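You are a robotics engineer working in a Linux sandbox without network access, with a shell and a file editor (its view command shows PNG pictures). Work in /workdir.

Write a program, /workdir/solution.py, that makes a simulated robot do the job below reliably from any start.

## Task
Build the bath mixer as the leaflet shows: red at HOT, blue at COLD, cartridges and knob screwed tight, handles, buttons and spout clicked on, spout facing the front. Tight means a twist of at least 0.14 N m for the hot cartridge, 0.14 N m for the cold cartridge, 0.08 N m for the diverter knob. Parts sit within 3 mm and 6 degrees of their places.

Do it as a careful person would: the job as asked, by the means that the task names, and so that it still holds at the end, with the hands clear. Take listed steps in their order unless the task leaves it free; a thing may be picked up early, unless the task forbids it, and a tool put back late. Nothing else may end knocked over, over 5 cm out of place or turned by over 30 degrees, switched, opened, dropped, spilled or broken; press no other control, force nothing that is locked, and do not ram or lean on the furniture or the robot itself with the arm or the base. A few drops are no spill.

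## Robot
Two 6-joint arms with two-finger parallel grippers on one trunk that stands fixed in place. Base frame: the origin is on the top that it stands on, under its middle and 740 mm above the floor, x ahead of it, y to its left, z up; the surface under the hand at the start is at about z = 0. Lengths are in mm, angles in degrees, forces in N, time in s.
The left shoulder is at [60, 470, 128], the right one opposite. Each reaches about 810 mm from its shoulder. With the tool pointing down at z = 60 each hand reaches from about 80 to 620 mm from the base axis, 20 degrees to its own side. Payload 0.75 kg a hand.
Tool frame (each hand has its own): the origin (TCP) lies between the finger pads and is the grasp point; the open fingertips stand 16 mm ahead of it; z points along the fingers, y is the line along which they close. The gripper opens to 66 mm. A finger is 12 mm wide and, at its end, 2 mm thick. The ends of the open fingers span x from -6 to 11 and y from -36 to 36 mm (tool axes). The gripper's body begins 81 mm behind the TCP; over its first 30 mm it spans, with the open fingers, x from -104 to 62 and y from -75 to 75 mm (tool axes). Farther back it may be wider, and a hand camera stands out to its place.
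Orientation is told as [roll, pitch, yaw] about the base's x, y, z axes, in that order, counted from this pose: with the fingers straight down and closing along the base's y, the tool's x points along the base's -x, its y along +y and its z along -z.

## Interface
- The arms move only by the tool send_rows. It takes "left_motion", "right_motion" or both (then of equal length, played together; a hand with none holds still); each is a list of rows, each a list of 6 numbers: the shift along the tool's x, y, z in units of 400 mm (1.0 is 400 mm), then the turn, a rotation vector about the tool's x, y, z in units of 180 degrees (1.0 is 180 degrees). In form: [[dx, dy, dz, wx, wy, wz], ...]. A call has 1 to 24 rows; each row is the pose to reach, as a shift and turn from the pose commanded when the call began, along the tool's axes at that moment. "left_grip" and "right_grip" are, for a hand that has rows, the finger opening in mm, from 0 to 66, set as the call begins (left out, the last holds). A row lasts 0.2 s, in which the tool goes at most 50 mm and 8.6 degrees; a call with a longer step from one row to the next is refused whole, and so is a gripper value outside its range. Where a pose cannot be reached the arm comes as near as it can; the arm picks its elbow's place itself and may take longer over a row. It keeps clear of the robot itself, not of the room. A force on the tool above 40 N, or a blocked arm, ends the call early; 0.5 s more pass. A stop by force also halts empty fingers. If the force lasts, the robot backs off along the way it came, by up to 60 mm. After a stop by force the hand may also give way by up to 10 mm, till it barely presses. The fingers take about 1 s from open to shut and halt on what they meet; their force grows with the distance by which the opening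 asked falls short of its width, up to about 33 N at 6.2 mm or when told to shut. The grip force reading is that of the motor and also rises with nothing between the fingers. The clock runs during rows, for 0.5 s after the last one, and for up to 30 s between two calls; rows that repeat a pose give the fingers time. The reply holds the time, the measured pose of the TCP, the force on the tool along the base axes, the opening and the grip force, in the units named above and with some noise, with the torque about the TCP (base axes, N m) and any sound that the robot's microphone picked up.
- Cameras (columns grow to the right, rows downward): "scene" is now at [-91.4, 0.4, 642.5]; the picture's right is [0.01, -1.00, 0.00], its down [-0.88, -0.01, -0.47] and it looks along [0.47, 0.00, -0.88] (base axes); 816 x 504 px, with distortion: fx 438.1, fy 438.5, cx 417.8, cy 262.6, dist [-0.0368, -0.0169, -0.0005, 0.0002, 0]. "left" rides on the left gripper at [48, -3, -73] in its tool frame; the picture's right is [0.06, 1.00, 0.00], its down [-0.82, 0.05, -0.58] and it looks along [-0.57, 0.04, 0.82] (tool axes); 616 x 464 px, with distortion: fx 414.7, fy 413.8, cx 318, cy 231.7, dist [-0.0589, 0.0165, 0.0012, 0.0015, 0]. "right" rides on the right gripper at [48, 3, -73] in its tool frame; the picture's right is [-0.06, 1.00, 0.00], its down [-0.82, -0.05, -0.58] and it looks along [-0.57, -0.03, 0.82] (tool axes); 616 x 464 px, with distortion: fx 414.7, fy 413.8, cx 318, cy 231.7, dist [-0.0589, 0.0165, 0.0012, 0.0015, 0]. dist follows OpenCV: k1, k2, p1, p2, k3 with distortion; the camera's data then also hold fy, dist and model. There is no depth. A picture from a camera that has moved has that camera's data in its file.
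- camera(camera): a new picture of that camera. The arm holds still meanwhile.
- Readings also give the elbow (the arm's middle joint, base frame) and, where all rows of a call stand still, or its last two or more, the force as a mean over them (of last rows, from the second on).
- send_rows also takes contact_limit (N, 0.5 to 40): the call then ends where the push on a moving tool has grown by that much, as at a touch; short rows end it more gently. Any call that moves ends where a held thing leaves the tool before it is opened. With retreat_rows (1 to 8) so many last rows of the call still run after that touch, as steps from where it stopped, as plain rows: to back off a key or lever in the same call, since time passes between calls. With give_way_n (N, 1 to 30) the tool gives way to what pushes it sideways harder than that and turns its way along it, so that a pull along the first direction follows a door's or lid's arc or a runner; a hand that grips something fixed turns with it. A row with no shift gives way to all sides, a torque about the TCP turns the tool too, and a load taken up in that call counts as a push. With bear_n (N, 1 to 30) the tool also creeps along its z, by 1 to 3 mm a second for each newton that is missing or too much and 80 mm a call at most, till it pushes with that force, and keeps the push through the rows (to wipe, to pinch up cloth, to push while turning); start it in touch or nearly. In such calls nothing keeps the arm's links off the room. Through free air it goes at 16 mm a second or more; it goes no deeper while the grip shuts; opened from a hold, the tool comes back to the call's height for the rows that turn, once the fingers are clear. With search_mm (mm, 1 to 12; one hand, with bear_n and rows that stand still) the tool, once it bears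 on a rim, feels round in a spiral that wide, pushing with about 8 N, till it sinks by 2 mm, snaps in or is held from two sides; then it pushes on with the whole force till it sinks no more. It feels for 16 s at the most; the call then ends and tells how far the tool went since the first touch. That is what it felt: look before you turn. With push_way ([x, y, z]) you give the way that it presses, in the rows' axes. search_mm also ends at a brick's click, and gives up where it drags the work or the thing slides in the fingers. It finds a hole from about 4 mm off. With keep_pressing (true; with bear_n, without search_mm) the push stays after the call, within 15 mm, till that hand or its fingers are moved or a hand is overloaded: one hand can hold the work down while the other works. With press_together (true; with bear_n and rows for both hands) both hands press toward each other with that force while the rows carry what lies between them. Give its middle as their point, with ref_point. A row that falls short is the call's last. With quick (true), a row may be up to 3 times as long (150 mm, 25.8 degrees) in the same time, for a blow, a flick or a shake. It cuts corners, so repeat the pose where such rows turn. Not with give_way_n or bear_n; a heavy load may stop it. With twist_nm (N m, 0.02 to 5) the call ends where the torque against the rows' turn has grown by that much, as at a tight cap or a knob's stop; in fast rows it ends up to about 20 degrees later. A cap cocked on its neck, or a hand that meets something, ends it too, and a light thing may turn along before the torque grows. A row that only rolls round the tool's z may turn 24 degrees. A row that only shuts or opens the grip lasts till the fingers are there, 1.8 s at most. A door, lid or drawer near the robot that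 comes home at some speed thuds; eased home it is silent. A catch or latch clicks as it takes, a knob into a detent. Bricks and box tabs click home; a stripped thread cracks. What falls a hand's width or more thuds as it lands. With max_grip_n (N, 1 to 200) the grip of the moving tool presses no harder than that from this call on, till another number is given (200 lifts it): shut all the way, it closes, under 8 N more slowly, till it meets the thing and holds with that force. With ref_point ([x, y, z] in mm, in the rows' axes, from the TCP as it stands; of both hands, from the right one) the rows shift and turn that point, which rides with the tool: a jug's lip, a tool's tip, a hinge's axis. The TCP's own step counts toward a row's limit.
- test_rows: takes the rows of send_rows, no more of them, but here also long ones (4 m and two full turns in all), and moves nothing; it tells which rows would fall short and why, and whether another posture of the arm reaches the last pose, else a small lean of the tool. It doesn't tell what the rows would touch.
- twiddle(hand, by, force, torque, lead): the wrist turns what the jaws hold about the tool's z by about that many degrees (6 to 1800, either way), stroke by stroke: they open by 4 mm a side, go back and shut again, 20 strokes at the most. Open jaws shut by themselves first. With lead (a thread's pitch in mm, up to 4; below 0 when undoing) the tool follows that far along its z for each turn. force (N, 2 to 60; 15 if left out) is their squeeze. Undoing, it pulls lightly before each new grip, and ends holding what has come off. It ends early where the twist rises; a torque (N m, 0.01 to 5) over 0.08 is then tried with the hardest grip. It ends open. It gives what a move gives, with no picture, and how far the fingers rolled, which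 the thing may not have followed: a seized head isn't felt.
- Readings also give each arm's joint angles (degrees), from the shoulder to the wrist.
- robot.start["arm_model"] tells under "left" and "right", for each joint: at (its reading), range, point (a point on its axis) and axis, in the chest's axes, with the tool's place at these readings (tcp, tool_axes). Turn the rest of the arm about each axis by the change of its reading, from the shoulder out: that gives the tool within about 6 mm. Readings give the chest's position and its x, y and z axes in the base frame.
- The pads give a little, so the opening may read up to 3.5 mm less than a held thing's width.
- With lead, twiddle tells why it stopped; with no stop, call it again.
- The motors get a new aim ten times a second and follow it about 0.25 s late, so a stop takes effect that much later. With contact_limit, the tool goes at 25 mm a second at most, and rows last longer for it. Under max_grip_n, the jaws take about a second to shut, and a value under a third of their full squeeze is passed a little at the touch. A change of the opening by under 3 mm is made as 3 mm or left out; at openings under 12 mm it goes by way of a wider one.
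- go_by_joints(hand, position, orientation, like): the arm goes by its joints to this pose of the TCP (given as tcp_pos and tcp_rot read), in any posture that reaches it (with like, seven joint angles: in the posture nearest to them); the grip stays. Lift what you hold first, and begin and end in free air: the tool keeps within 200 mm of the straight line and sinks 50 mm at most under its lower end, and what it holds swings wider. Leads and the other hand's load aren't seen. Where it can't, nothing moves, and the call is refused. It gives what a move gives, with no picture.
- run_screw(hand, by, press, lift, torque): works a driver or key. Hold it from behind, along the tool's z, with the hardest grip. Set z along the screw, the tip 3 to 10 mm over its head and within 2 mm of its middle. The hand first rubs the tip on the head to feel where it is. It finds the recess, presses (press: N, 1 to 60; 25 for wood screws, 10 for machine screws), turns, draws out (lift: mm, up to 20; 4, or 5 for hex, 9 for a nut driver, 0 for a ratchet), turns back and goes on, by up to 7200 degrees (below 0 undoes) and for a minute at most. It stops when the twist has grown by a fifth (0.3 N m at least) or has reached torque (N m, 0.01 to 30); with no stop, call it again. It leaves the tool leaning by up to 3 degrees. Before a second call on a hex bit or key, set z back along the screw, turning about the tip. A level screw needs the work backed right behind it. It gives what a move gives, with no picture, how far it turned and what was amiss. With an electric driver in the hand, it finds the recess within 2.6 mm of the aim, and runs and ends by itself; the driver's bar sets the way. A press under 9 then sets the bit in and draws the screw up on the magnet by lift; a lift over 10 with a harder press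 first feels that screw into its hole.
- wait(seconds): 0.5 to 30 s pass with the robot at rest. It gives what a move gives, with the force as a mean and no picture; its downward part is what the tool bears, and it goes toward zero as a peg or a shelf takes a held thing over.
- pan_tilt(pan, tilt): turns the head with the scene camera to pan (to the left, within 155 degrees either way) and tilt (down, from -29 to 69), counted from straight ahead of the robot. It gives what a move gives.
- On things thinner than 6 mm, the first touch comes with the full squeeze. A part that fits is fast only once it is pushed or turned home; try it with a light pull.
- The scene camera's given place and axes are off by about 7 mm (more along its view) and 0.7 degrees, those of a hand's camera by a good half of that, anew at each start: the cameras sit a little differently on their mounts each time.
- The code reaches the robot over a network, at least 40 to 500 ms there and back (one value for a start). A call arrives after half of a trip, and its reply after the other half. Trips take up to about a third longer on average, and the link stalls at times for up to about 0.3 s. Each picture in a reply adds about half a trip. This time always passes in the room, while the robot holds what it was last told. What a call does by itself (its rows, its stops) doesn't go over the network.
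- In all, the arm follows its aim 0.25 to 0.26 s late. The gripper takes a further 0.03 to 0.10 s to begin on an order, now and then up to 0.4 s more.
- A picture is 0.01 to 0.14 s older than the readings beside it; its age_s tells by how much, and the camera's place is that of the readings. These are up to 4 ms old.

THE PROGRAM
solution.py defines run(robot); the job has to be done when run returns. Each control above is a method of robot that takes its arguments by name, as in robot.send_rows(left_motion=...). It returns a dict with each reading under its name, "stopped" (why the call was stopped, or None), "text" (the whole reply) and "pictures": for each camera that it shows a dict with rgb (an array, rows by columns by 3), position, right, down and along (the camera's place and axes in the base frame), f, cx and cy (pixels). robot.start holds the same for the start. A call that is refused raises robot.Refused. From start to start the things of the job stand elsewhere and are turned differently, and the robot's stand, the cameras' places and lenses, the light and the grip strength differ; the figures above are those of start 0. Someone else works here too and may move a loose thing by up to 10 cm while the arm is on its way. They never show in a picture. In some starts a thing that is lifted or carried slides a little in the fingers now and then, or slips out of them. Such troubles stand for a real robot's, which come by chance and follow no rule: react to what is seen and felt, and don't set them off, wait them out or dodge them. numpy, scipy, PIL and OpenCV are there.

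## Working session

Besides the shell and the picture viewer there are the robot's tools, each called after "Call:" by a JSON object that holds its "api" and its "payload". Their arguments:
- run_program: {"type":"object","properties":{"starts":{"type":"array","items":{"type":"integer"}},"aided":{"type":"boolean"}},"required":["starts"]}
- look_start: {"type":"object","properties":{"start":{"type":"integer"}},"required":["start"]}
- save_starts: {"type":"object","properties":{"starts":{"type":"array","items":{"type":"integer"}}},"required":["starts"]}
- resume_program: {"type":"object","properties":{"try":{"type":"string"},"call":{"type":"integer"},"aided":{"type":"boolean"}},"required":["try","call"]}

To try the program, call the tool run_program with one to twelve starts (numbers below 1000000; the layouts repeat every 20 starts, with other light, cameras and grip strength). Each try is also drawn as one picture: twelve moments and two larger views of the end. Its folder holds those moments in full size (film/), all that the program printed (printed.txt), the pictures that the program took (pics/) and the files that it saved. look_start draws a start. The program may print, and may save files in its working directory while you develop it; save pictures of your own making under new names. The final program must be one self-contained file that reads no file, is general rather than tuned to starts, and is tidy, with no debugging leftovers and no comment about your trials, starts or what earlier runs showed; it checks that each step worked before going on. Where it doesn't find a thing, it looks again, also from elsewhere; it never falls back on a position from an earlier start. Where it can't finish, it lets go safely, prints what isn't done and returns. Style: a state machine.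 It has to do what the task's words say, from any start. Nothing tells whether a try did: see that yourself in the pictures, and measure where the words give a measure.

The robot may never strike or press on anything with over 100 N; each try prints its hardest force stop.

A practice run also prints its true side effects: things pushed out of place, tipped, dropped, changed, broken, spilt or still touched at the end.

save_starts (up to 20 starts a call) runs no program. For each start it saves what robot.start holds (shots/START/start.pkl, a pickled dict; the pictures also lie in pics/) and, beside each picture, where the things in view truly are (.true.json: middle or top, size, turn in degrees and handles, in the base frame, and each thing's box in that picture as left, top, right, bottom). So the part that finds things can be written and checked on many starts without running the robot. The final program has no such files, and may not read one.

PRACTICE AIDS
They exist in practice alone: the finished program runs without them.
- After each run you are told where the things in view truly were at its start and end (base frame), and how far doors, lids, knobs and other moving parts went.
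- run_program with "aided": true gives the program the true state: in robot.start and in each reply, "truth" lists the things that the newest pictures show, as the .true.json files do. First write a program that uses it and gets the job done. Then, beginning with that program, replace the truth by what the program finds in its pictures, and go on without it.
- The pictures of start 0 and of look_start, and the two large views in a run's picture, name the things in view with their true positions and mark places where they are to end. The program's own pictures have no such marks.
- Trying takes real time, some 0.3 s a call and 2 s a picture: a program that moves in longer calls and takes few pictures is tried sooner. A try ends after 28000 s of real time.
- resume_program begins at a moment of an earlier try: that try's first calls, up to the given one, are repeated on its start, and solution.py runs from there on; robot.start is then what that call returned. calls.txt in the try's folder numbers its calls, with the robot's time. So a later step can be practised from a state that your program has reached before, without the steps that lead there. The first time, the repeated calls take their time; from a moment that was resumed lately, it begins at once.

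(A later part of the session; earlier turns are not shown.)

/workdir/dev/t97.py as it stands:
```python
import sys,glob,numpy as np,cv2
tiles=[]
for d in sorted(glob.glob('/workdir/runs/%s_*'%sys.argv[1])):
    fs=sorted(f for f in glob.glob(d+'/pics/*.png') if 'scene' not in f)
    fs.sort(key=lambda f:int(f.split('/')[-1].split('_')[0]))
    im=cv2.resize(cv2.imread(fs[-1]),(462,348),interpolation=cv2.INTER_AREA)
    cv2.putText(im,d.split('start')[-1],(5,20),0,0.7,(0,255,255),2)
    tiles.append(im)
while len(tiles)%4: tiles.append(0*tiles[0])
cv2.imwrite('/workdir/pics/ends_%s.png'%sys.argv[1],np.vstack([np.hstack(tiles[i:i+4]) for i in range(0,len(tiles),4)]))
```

Call:
{"api": "run_program", "payload": {"starts": [400,401,402,403,404,405,406,407,408,409]}}

```text
start 400: the program ran to its end; ended at 1278 s after 743 calls; force stops 0; side effects: none; picture: runs/071_start400/film.png
truly, at the start (base frame, mm): valve seat middle [215.0, 263.0, 6.0], turned 162.0 degrees; valve shroud middle [194.0, 44.0, 14.0], turned 112.0 degrees; valve seat middle [307.0, 92.0, 6.0], turned -126.0 degrees; valve shroud middle [171.0, -77.0, 14.0], turned 25.0 degrees; spout collar middle [205.0, -167.0, 6.0], turned 15.0 degrees; hot cartridge middle [308.0, 306.0, 35.0], turned -97.0 degrees; hot cross handle middle [128.0, 258.0, 14.0], turned -54.0 degrees; hot index button middle [295.0, 202.0, 20.0], turned -97.0 degrees; cold cartridge middle [301.0, 252.0, 35.0], turned -97.0 degrees; cold cross handle middle [175.0, 145.0, 14.0], turned -108.0 degrees; cold index button middle [289.0, 158.0, 20.0], turned -97.0 degrees; bath spout middle [325.0, -335.0, 62.0], turned -108.0 degrees; diverter knob middle [219.0, -390.0, 15.0], turned -146.0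 degrees; bath mixer body middle [320.0, -100.0, 42.0], turned -90.0 degrees; cartridge block middle [298.0, 232.0, 9.0], turned -97.0 degrees; spout block middle [327.0, -336.0, 36.0], turned -108.0 degrees
truly, at the end (base frame, mm): valve shroud middle [307.0, -10.0, 92.0], turned -28.0 degrees; valve shroud middle [308.0, -191.0, 92.0], turned 25.0 degrees; spout collar middle [307.0, -100.0, 84.0], turned -106.0 degrees; hot cross handle middle [308.0, -10.0, 122.0], turned -1.0 degrees; hot index button middle [308.0, -10.0, 137.0], turned -111.0 degrees; cold cross handle middle [308.0, -190.0, 122.0], turned -179.0 degrees; cold index button middle [308.0, -190.0, 137.0], turned -119.0 degrees; bath spout middle [266.0, -100.0, 123.0], turned -90.0 degrees; diverter knob middle [363.0, -100.0, 85.0], turned 29.0 degrees; spout block middle [327.0, -336.0, 36.0], turned -108.0 degrees
hot valve seat: mounted
cold valve seat: mounted
hot cartridge: mounted
cold cartridge: mounted
hot shroud: mounted
cold shroud: mounted
diverter knob: mounted
hot handle: mounted
cold handle: mounted
hot button: mounted
cold button: mounted
collar: mounted
spout: mounted
The mixer is built.

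start 401: the program ran to its end; ended at 1471 s after 891 calls; force stops 0; side effects: none; picture: runs/071_start401/film.png
truly, at the start (base frame, mm): valve seat middle [469.0, 150.0, 6.0], turned 105.0 degrees; valve shroud middle [526.0, 240.0, 14.0], turned -83.0 degrees; valve seat middle [264.0, 302.0, 6.0], turned -25.0 degrees; valve shroud middle [213.0, 92.0, 14.0], turned -138.0 degrees; spout collar middle [220.0, -194.0, 6.0], turned 45.0 degrees; hot cartridge middle [399.0, 348.0, 35.0], turned -89.0 degrees; hot cross handle middle [134.0, 287.0, 14.0], turned -127.0 degrees; hot index button middle [401.0, 243.0, 20.0], turned -89.0 degrees; cold cartridge middle [400.0, 293.0, 35.0], turned -89.0 degrees; cold cross handle middle [252.0, 203.0, 14.0], turned -86.0 degrees; cold index button middle [402.0, 198.0, 20.0], turned -89.0 degrees; bath spout middle [400.0, -443.0, 13.0], turned 38.0 degrees; diverter knob middle [105.0, -347.0, 15.0], turned -180.0 degrees; bath mixer body middle [370.0, -50.0, 42.0], turned -90.0 degrees; cartridge block middle [400.0, 273.0, 9.0], turned -89.0 degrees; spout block middle [428.0, -320.0, 36.0], turned -90.0 degrees
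truly, at the end (base frame, mm): valve shroud middle [358.0, 41.0, 92.0], turned -125.0 degrees; valve shroud middle [358.0, -140.0, 92.0], turned -158.0 degrees; spout collar middle [358.0, -51.0, 84.0], turned 45.0 degrees; hot cross handle middle [358.0, 40.0, 122.0], turned -91.0 degrees; hot index button middle [358.0, 40.0, 137.0], turned -128.0 degrees; cold cross handle middle [358.0, -140.0, 122.0], turned -179.0 degrees; cold index button middle [358.0, -140.0, 137.0], turned -126.0 degrees; bath spout middle [316.0, -51.0, 123.0], turned -89.0 degrees; diverter knob middle [413.0, -50.0, 85.0], turned 102.0 degrees
hot valve seat: mounted
cold valve seat: mounted
hot cartridge: mounted
cold cartridge: mounted
hot shroud: mounted
cold shroud: mounted
diverter knob: the part is not under the hand
diverter knob: the part is not as it was seen
diverter knob: mounted
hot handle: mounted
cold handle: mounted
hot button: mounted
cold button: mounted
collar: mounted
spout: mounted
The mixer is built.

start 402: the program ran to its end; ended at 1365 s after 800 calls; force stops 0; side effects: none; picture: runs/071_start402/film.png
truly, at the start (base frame, mm): valve seat middle [124.0, 332.0, 6.0], turned -25.0 degrees; valve shroud middle [289.0, 281.0, 14.0], turned -143.0 degrees; valve seat middle [374.0, 395.0, 6.0], turned 118.0 degrees; valve shroud middle [520.0, 197.0, 14.0], turned -69.0 degrees; spout collar middle [228.0, -285.0, 6.0], turned 66.0 degrees; hot cartridge middle [406.0, 298.0, 35.0], turned -80.0 degrees; hot cross handle middle [270.0, 364.0, 14.0], turned 23.0 degrees; hot index button middle [424.0, 195.0, 20.0], turned -80.0 degrees; cold cartridge middle [416.0, 244.0, 35.0], turned -80.0 degrees; cold cross handle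 middle [145.0, 209.0, 14.0], turned 94.0 degrees; cold index button middle [432.0, 151.0, 20.0], turned -80.0 degrees; bath spout middle [352.0, -316.0, 62.0], turned -118.0 degrees; diverter knob middle [145.0, -319.0, 15.0], turned -131.0 degrees; spout block middle [354.0, -317.0, 36.0], turned -118.0 degrees; cartridge block middle [419.0, 224.0, 9.0], turned -80.0 degrees
truly, at the end (base frame, mm): valve shroud middle [358.0, 41.0, 92.0], turned -167.0 degrees; valve shroud middle [357.0, -139.0, 92.0], turned -105.0 degrees; spout collar middle [358.0, -50.0, 84.0], turned 84.0 degrees; hot cross handle middle [358.0, 40.0, 122.0], turned -2.0 degrees; hot index button middle [358.0, 40.0, 137.0], turned -119.0 degrees; cold cross handle middle [358.0, -140.0, 122.0], turned 0.0 degrees; cold index button middle [358.0, -140.0, 137.0], turned -131.0 degrees; bath spout middle [316.0, -48.0, 123.0], turned -93.0 degrees; diverter knob middle [413.0, -50.0, 85.0], turned -39.0 degrees; spout block middle [353.0, -317.0, 36.0], turned -118.0 degrees
hot valve seat: mounted
cold valve seat: mounted
hot cartridge: mounted
cold cartridge: mounted
hot shroud: mounted
cold shroud: mounted
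diverter knob: mounted
hot handle: mounted
cold handle: mounted
hot button: mounted
cold button: mounted
collar: mounted
spout: mounted
The mixer is built.

start 403: the program ran to its end; ended at 1488 s after 791 calls; force stops 0; side effects: none; picture: runs/071_start403/film.png
truly, at the start (base frame, mm): valve seat middle [279.0, 541.0, 6.0], turned -140.0 degrees; valve shroud middle [563.0, 231.0, 14.0], turned -9.0 degrees; valve seat middle [139.0, -9.0, 6.0], turned 147.0 degrees; valve shroud middle [234.0, 350.0, 14.0], turned 127.0 degrees; spout collar middle [185.0, -162.0, 6.0], turned 178.0 degrees; hot cartridge middle [397.0, 417.0, 35.0], turned -91.0 degrees; hot cross handle middle [303.0, 245.0, 14.0], turned -79.0 degrees; hot index button middle [395.0, 312.0, 20.0], turned -91.0 degrees; cold cartridge middle [396.0, 362.0, 35.0], turned -91.0 degrees; cold cross handle middle [104.0, 180.0, 14.0], turned -84.0 degrees; cold index button middle [394.0, 267.0, 20.0], turned -91.0 degrees; bath spout middle [331.0, -281.0, 62.0], turned -79.0 degrees; diverter knob middle [85.0, -318.0, 15.0], turned 81.0 degrees; spout block middle [333.0, -280.0, 36.0], turned -79.0 degrees; cartridge block middle [395.0, 342.0, 9.0], turned -91.0 degrees; mixer leaflet middle [545.0, -91.0, 133.0], turned -84.0 degrees
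truly, at the end (base frame, mm): valve shroud middle [307.0, -90.0, 92.0], turned -71.0 degrees; valve shroud middle [308.0, 89.0, 92.0], turned 86.0 degrees; spout collar middle [308.0, -1.0, 84.0], turned 155.0 degrees; hot cross handle middle [308.0, 90.0, 122.0], turned -91.0 degrees; hot index button middle [308.0, 90.0, 137.0], turned -130.0 degrees; cold cross handle middle [308.0, -90.0, 122.0], turned -179.0 degrees; cold index button middle [308.0, -90.0, 137.0], turned -150.0 degrees; bath spout middle [266.0, -1.0, 123.0], turned -89.0 degrees; diverter knob middle [363.0, 0.0, 85.0], turned -169.0 degrees; cartridge block middle [394.0, 342.0, 9.0], turned -90.0 degrees
hot valve seat: mounted
cold valve seat: mounted
hot cartridge: the part slipped out of the hand
hot cartridge: mounted
cold cartridge: mounted
hot shroud: mounted
cold shroud: mounted
diverter knob: mounted
hot handle: mounted
cold handle: mounted
hot button: mounted
cold button: mounted
collar: mounted
spout: the part stopped 16 mm short
spout: mounted
The mixer is built.

start 404: the program ran to its end; ended at 1152 s after 743 calls; force stops 0; side effects: none; picture: runs/071_start404/film.png
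truly, at the start (base frame, mm): valve seat middle [447.0, 425.0, 6.0], turned -85.0 degrees; valve shroud middle [212.0, 1.0, 14.0], turned 176.0 degrees; valve seat middle [537.0, 38.0, 6.0], turned 73.0 degrees; valve shroud middle [513.0, 139.0, 14.0], turned -95.0 degrees; spout collar middle [251.0, -297.0, 6.0], turned 80.0 degrees; hot cartridge middle [428.0, 342.0, 35.0], turned -91.0 degrees; hot cross handle middle [149.0, 175.0, 14.0], turned -76.0 degrees; hot index button middle [425.0, 237.0, 20.0], turned -91.0 degrees; cold cartridge middle [427.0, 287.0, 35.0], turned -91.0 degrees; cold cross handle middle [341.0, 193.0, 14.0], turned -77.0 degrees; cold index button middle [424.0, 192.0, 20.0], turned -91.0 degrees; bath spout middle [431.0, -335.0, 62.0], turned -77.0 degrees; diverter knob middle [346.0, -450.0, 15.0], turned 1.0 degrees; bath mixer body middle [370.0, -50.0, 42.0], turned -90.0 degrees; cartridge block middle [426.0, 267.0, 9.0], turned -91.0 degrees; spout block middle [433.0, -334.0, 36.0], turned -77.0 degrees
truly, at the end (base frame, mm): valve shroud middle [358.0, -140.0, 92.0], turned 176.0 degrees; valve shroud middle [358.0, 41.0, 92.0], turned -155.0 degrees; spout collar middle [358.0, -49.0, 84.0], turned 81.0 degrees; hot cross handle middle [358.0, 40.0, 122.0], turned -92.0 degrees; hot index button middle [358.0, 40.0, 137.0], turned -130.0 degrees; cold cross handle middle [358.0, -140.0, 122.0], turned -179.0 degrees; cold index button middle [358.0, -140.0, 137.0], turned -137.0 degrees; bath spout middle [316.0, -50.0, 123.0], turned -90.0 degrees; diverter knob middle [413.0, -50.0, 85.0], turned 157.0 degrees
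hot valve seat: mounted
cold valve seat: mounted
hot cartridge: mounted
cold cartridge: mounted
hot shroud: the part is not under the hand
hot shroud: the part is not as it was seen
hot shroud: mounted
cold shroud: mounted
diverter knob: mounted
hot handle: mounted
cold handle: mounted
hot button: mounted
cold button: mounted
collar: mounted
spout: mounted
The mixer is built.

start 405: the program ran to its end; ended at 1752 s after 906 calls; force stops 0; side effects: none; picture: runs/071_start405/film.png
truly, at the start (base frame, mm): valve seat middle [216.0, 538.0, 6.0], turned -104.0 degrees; valve shroud middle [462.0, 153.0, 14.0], turned -114.0 degrees; valve seat middle [170.0, 149.0, 6.0], turned -88.0 degrees; valve shroud middle [107.0, 94.0, 14.0], turned -59.0 degrees; spout collar middle [313.0, -304.0, 6.0], turned 62.0 degrees; hot cartridge middle [371.0, 486.0, 35.0], turned -91.0 degrees; hot cross handle middle [288.0, 329.0, 14.0], turned -83.0 degrees; hot index button middle [368.0, 381.0, 20.0], turned -91.0 degrees; cold cartridge middle [369.0, 431.0, 35.0], turned -91.0 degrees; cold cross handle middle [76.0, 228.0, 14.0], turned -110.0 degrees; cold index button middle [367.0, 336.0, 20.0], turned -91.0 degrees; bath spout middle [448.0, -222.0, 13.0], turned 94.0 degrees; diverter knob middle [164.0, -221.0, 15.0], turned 95.0 degrees; cartridge block middle [369.0, 411.0, 9.0], turned -91.0 degrees; spout block middle [403.0, -172.0, 36.0], turned -69.0 degrees; bath mixer body middle [320.0, 50.0, 42.0], turned -90.0 degrees
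truly, at the end (base frame, mm): valve shroud middle [307.0, 141.0, 92.0], turned -154.0 degrees; valve shroud middle [307.0, -41.0, 92.0], turned -79.0 degrees; spout collar middle [307.0, 49.0, 84.0], turned 82.0 degrees; hot cross handle middle [308.0, 140.0, 122.0], turned -90.0 degrees; hot index button middle [308.0, 140.0, 137.0], turned -150.0 degrees; cold cross handle middle [307.0, -40.0, 122.0], turned -180.0 degrees; cold index button middle [307.0, -40.0, 137.0], turned -117.0 degrees; bath spout middle [266.0, 50.0, 123.0], turned -90.0 degrees; diverter knob middle [363.0, 50.0, 85.0], turned 125.0 degrees; cartridge block middle [369.0, 411.0, 9.0], turned -91.0 degrees
hot valve seat: mounted
cold valve seat: mounted
hot cartridge: mounted
cold cartridge: mounted
hot shroud: mounted
cold shroud: mounted
diverter knob: mounted
hot handle: mounted
cold handle: mounted
hot button: mounted
cold button: no grip: the hand was 1 mm off, the jaws 0 mm apart
cold button: mounted
collar: mounted
spout: mounted
The mixer is built.

start 406: the program ran to its end; ended at 1449 s after 819 calls; force stops 0; side effects: none; picture: runs/071_start406/film.png
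truly, at the start (base frame, mm): valve seat middle [306.0, 327.0, 6.0], turned -149.0 degrees; valve shroud middle [180.0, -134.0, 14.0], turned 84.0 degrees; valve seat middle [148.0, 172.0, 6.0], turned -118.0 degrees; valve shroud middle [523.0, 301.0, 14.0], turned 156.0 degrees; spout collar middle [179.0, -214.0, 6.0], turned 40.0 degrees; hot cartridge middle [351.0, 253.0, 35.0], turned -95.0 degrees; hot cross handle middle [190.0, 275.0, 14.0], turned -93.0 degrees; hot index button middle [341.0, 148.0, 20.0], turned -95.0 degrees; cold cartridge middle [345.0, 198.0, 35.0], turned -95.0 degrees; cold cross handle middle [237.0, 138.0, 14.0], turned 43.0 degrees; cold index button middle [337.0, 104.0, 20.0], turned -95.0 degrees; bath spout middle [390.0, -349.0, 62.0], turned -97.0 degrees; diverter knob middle [121.0, -313.0, 15.0], turned -113.0 degrees; bath mixer body middle [320.0, -100.0, 42.0], turned -90.0 degrees; mixer leaflet middle [554.0, 23.0, 133.0], turned -89.0 degrees; cartridge block middle [344.0, 178.0, 9.0], turned -95.0 degrees
truly, at the end (base frame, mm): valve shroud middle [307.0, -191.0, 92.0], turned 84.0 degrees; valve shroud middle [309.0, -9.0, 92.0], turned -104.0 degrees; spout collar middle [307.0, -101.0, 84.0], turned 18.0 degrees; hot cross handle middle [308.0, -10.0, 122.0], turned -91.0 degrees; hot index button middle [308.0, -10.0, 137.0], turned -114.0 degrees; cold cross handle middle [308.0, -190.0, 122.0], turned 1.0 degrees; cold index button middle [308.0, -190.0, 137.0], turned -95.0 degrees; bath spout middle [266.0, -100.0, 123.0], turned -90.0 degrees; diverter knob middle [363.0, -100.0, 85.0], turned -34.0 degrees; spout block middle [391.0, -349.0, 36.0], turned -97.0 degrees
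hot valve seat: mounted
cold valve seat: mounted
hot cartridge: mounted
cold cartridge: mounted
hot shroud: mounted
cold shroud: mounted
diverter knob: mounted
hot handle: mounted
cold handle: mounted
hot button: mounted
cold button: mounted
collar: the part is 3 mm aside, 1 mm high, 0 degrees askew
collar: mounted
spout: mounted
The mixer is built.

start 407: the program ran to its end; ended at 1289 s after 801 calls; force stops 0; side effects: none; picture: runs/071_start407/film.png
truly, at the start (base frame, mm): valve seat middle [552.0, 124.0, 6.0], turned -89.0 degrees; valve shroud middle [309.0, 417.0, 14.0], turned 33.0 degrees; valve seat middle [527.0, 36.0, 6.0], turned -171.0 degrees; valve shroud middle [200.0, -248.0, 14.0], turned -23.0 degrees; spout collar middle [229.0, -28.0, 6.0], turned -65.0 degrees; hot cartridge middle [409.0, 269.0, 35.0], turned -92.0 degrees; hot cross handle middle [304.0, 229.0, 14.0], turned -81.0 degrees; hot index button middle [405.0, 164.0, 20.0], turned -92.0 degrees; cold cartridge middle [407.0, 214.0, 35.0], turned -92.0 degrees; cold cross handle middle [141.0, 64.0, 14.0], turned 108.0 degrees; cold index button middle [403.0, 119.0, 20.0], turned -92.0 degrees; bath spout middle [458.0, -449.0, 13.0], turned 48.0 degrees; diverter knob middle [331.0, -316.0, 15.0], turned -154.0 degrees; bath mixer body middle [370.0, -100.0, 42.0], turned -90.0 degrees; cartridge block middle [406.0, 194.0, 9.0], turned -92.0 degrees; spout block middle [458.0, -376.0, 36.0], turned -122.0 degrees
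truly, at the end (base frame, mm): valve shroud middle [357.0, -9.0, 92.0], turned -11.0 degrees; valve shroud middle [357.0, -190.0, 92.0], turned -23.0 degrees; spout collar middle [358.0, -100.0, 84.0], turned -85.0 degrees; hot cross handle middle [358.0, -10.0, 122.0], turned 92.0 degrees; hot index button middle [358.0, -10.0, 137.0], turned -112.0 degrees; cold cross handle middle [358.0, -190.0, 122.0], turned 89.0 degrees; cold index button middle [358.0, -190.0, 137.0], turned -132.0 degrees; bath spout middle [316.0, -100.0, 123.0], turned -89.0 degrees; diverter knob middle [413.0, -100.0, 85.0], turned -22.0 degrees
hot valve seat: mounted
cold valve seat: mounted
hot cartridge: mounted
cold cartridge: mounted
hot shroud: mounted
cold shroud: mounted
diverter knob: mounted
hot handle: mounted
cold handle: mounted
hot button: mounted
cold button: mounted
collar: mounted
spout: mounted
The mixer is built.

start 408: the program ran to its end; ended at 1609 s after 1005 calls; force stops 0; side effects: none; picture: runs/071_start408/film.png
truly, at the start (base frame, mm): valve seat middle [247.0, 3.0, 6.0], turned 74.0 degrees; valve shroud middle [479.0, 416.0, 14.0], turned -88.0 degrees; valve seat middle [281.0, 271.0, 6.0], turned 105.0 degrees; valve shroud middle [498.0, 215.0, 14.0], turned -103.0 degrees; spout collar middle [312.0, -412.0, 6.0], turned -32.0 degrees; hot cartridge middle [382.0, 371.0, 35.0], turned -104.0 degrees; hot cross handle middle [163.0, 341.0, 14.0], turned -104.0 degrees; hot index button middle [357.0, 269.0, 20.0], turned -104.0 degrees; cold cartridge middle [369.0, 317.0, 35.0], turned -104.0 degrees; cold cross handle middle [169.0, 249.0, 14.0], turned -94.0 degrees; cold index button middle [347.0, 225.0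, 20.0], turned -104.0 degrees; bath spout middle [377.0, -257.0, 62.0], turned -72.0 degrees; diverter knob middle [193.0, -279.0, 15.0], turned 50.0 degrees; bath mixer body middle [370.0, 0.0, 42.0], turned -90.0 degrees; spout block middle [379.0, -256.0, 36.0], turned -72.0 degrees; cartridge block middle [364.0, 298.0, 9.0], turned -104.0 degrees
truly, at the end (base frame, mm): valve shroud middle [358.0, 90.0, 92.0], turned -152.0 degrees; valve shroud middle [357.0, -91.0, 92.0], turned 103.0 degrees; spout collar middle [358.0, -1.0, 84.0], turned 7.0 degrees; hot cross handle middle [358.0, 89.0, 122.0], turned -91.0 degrees; hot index button middle [358.0, 89.0, 137.0], turned -144.0 degrees; cold cross handle middle [357.0, -91.0, 122.0], turned -180.0 degrees; cold index button middle [357.0, -91.0, 137.0], turned -121.0 degrees; bath spout middle [316.0, 0.0, 123.0], turned -91.0 degrees
hot valve seat: mounted
cold valve seat: mounted
hot cartridge: mounted
cold cartridge: mounted
hot shroud: mounted
cold shroud: the part slipped out of the hand
cold shroud: mounted
diverter knob: the place is out of reach in this grip
diverter knob: the place is out of reach in this grip
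diverter knob: the place is out of reach in this grip
diverter knob: the place is out of reach in this grip
diverter knob: mounted
hot handle: mounted
cold handle: mounted
hot button: mounted
cold button: mounted
collar: mounted
spout: mounted
The mixer is built.

start 409: the program ran to its end; ended at 1393 s after 789 calls; force stops 0; side effects: none; picture: runs/071_start409/film.png
truly, at the start (base frame, mm): valve seat middle [297.0, 255.0, 6.0], turned 154.0 degrees; valve shroud middle [500.0, 35.0, 14.0], turned 21.0 degrees; valve seat middle [378.0, 218.0, 6.0], turned 51.0 degrees; valve shroud middle [228.0, -88.0, 14.0], turned -27.0 degrees; spout collar middle [498.0, -34.0, 6.0], turned -61.0 degrees; hot cartridge middle [473.0, 309.0, 35.0], turned -78.0 degrees; hot cross handle middle [237.0, 376.0, 14.0], turned 46.0 degrees; hot index button middle [495.0, 206.0, 20.0], turned -78.0 degrees; cold cartridge middle [485.0, 255.0, 35.0], turned -78.0 degrees; cold cross handle middle [223.0, 241.0, 14.0], turned 48.0 degrees; cold index button middle [504.0, 162.0, 20.0], turned -78.0 degrees; bath spout middle [439.0, -331.0, 62.0], turned -88.0 degrees; diverter knob middle [116.0, -287.0, 15.0], turned 55.0 degrees; bath mixer body middle [370.0, -50.0, 42.0], turned -90.0 degrees; cartridge block middle [489.0, 236.0, 9.0], turned -78.0 degrees; mixer leaflet middle [682.0, -8.0, 133.0], turned -87.0 degrees
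truly, at the end (base frame, mm): valve shroud middle [359.0, 41.0, 92.0], turned 1.0 degrees; valve shroud middle [358.0, -139.0, 92.0], turned -28.0 degrees; spout collar middle [359.0, -51.0, 84.0], turned -120.0 degrees; hot cross handle middle [358.0, 40.0, 122.0], turned 0.0 degrees; hot index button middle [358.0, 40.0, 137.0], turned -118.0 degrees; cold cross handle middle [358.0, -140.0, 122.0], turned 1.0 degrees; cold index button middle [358.0, -140.0, 137.0], turned -118.0 degrees; bath spout middle [316.0, -50.0, 123.0], turned -90.0 degrees; diverter knob middle [413.0, -50.0, 85.0], turned 158.0 degrees
hot valve seat: mounted
cold valve seat: mounted
hot cartridge: mounted
cold cartridge: mounted
hot shroud: mounted
cold shroud: mounted
diverter knob: mounted
hot handle: mounted
cold handle: mounted
hot button: mounted
cold button: mounted
collar: mounted
spout: mounted
The mixer is built.
```

```bash
cd /workdir; ls runs/071_start408; cat runs/071_start408/printed.txt; ls runs/071_start408/film; ls runs/071_start408/pics | tail -10; awk 'length>120' solution.py; wc solution.py
```

```text
calls.txt
film
film.png
pics
printed.txt
solution.py
hot valve seat: mounted
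cold valve seat: mounted
hot cartridge: mounted
cold cartridge: mounted
hot shroud: mounted
cold shroud: the part slipped out of the hand
cold shroud: mounted
diverter knob: the place is out of reach in this grip
diverter knob: the place is out of reach in this grip
diverter knob: the place is out of reach in this grip
diverter knob: the place is out of reach in this grip
diverter knob: mounted
hot handle: mounted
cold handle: mounted
hot button: mounted
cold button: mounted
collar: mounted
spout: mounted
The mixer is built.
00_0s.png
01_54s.png
02_107s.png
03_207s.png
04_327s.png
05_512s.png
06_610s.png
07_689s.png
08_849s.png
09_1108s.png
10_1367s.png
11_1609s.png
977_right.json
977_right.png
982_right.json
982_right.png
987_right.json
987_right.png
994_right.json
994_right.png
998_right.json
998_right.png
        shifts = (10 + 15 * (self.troubles % 4)) * Z + np.arange(-40, 65, 5)[:, None] * unit(arm.tool.R[:, 0] * [1, 1, 0])
  2397  15070 120360 solution.py
```

View /workdir/runs/071_start408/film.png

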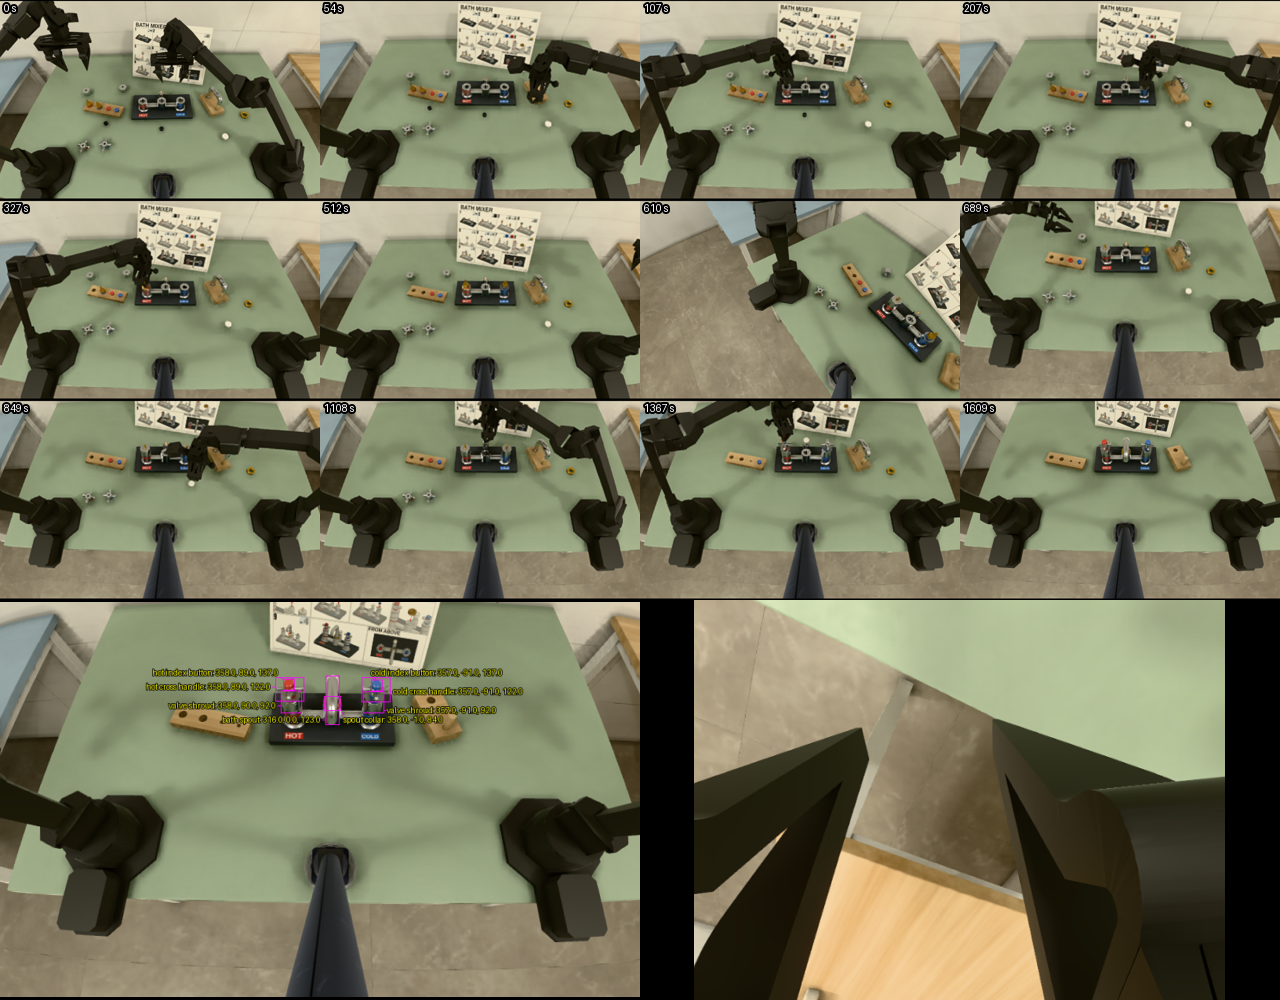

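```bash
cd /workdir; export OMP_NUM_THREADS=1; python3 dev/t97.py 071; ls pics/ends_071.png dev/pics/ends_071.png 2>/dev/null; cat dev/t98.py
```

```text
pics/ends_071.png
"""montage of saved pictures: run first last [cols] [scale]"""
import sys,glob,numpy as np,cv2
d=glob.glob('/workdir/runs/%s*'%sys.argv[1])[0]; a,b=int(sys.argv[2]),int(sys.argv[3]); cols=int(sys.argv[4]); s=float(sys.argv[5])
num=lambda f:int(f.split('/')[-1].split('_')[0])
fs=sorted([f for f in glob.glob(d+'/pics/*.png') if 'scene' not in f and a<=num(f)<=b],key=num)
tiles=[]
for f in fs:
    im=cv2.resize(cv2.imread(f),None,fx=s,fy=s,interpolation=cv2.INTER_AREA)
    cv2.putText(im,str(num(f)),(5,20),0,0.7,(0,255,255),2); tiles.append(im)
while len(tiles)%cols: tiles.append(0*tiles[0])
cv2.imwrite('/workdir/pics/%s.png'%(sys.argv[6] if len(sys.argv)>6 else 'a'),np.vstack([np.hstack(tiles[i:i+cols]) for i in range(0,len(tiles),cols)]))
```

View /workdir/pics/ends_071.png

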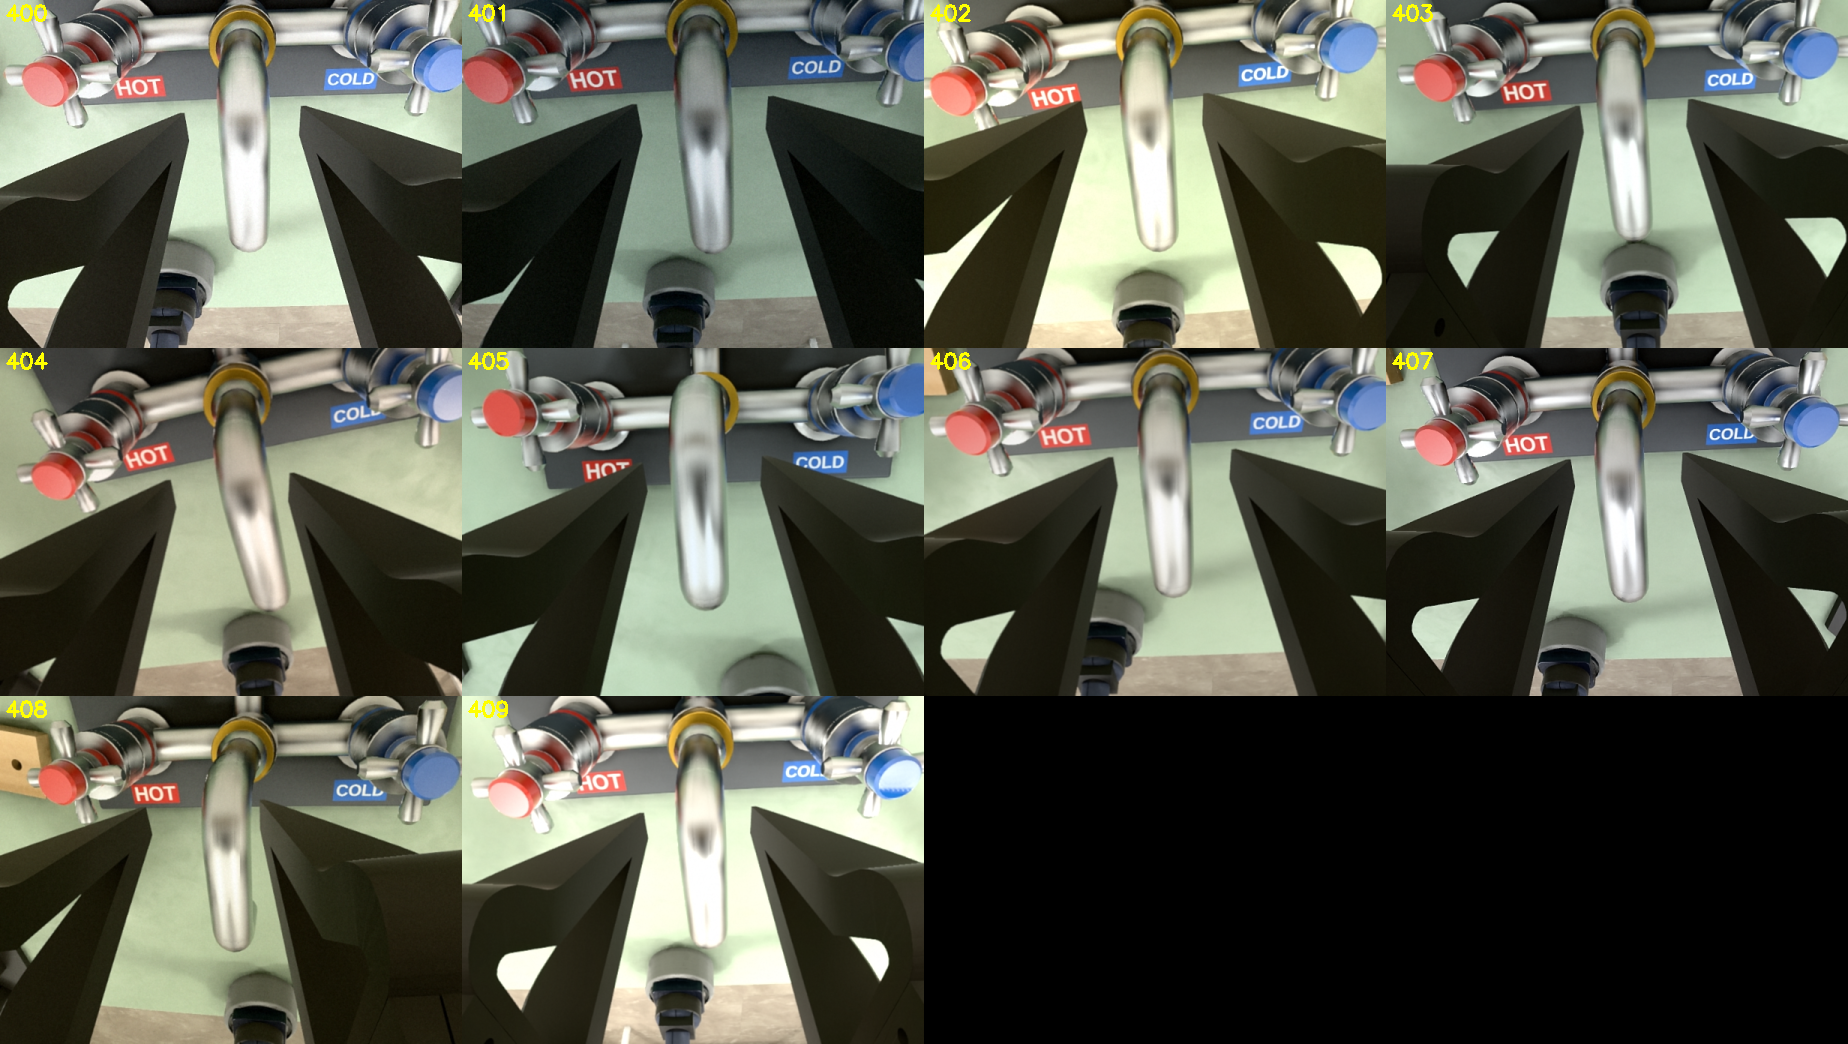

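```bash
cd /workdir; ls runs/071_start408/pics/*.png | sed 's/.*\///' | sort -n | tail -30 | tr '\n' ' '; python3 dev/t98.py 071_start408 930 1100 5 0.55 a
```

```text
881_right.png 888_right.png 895_left.png 897_left.png 905_left.png 909_left.png 916_left.png 921_left.png 926_left.png 928_left.png 936_left.png 940_left.png 964_right.png 966_right.png 973_right.png 977_right.png 982_right.png 987_right.png 994_right.png 998_right.png 1004_right.png 1009_right.png 1015_right.png 1019_right.png 1024_right.png 1026_right.png 1032_right.png 1036_right.png 1050_right.png 1062_right.png 
```

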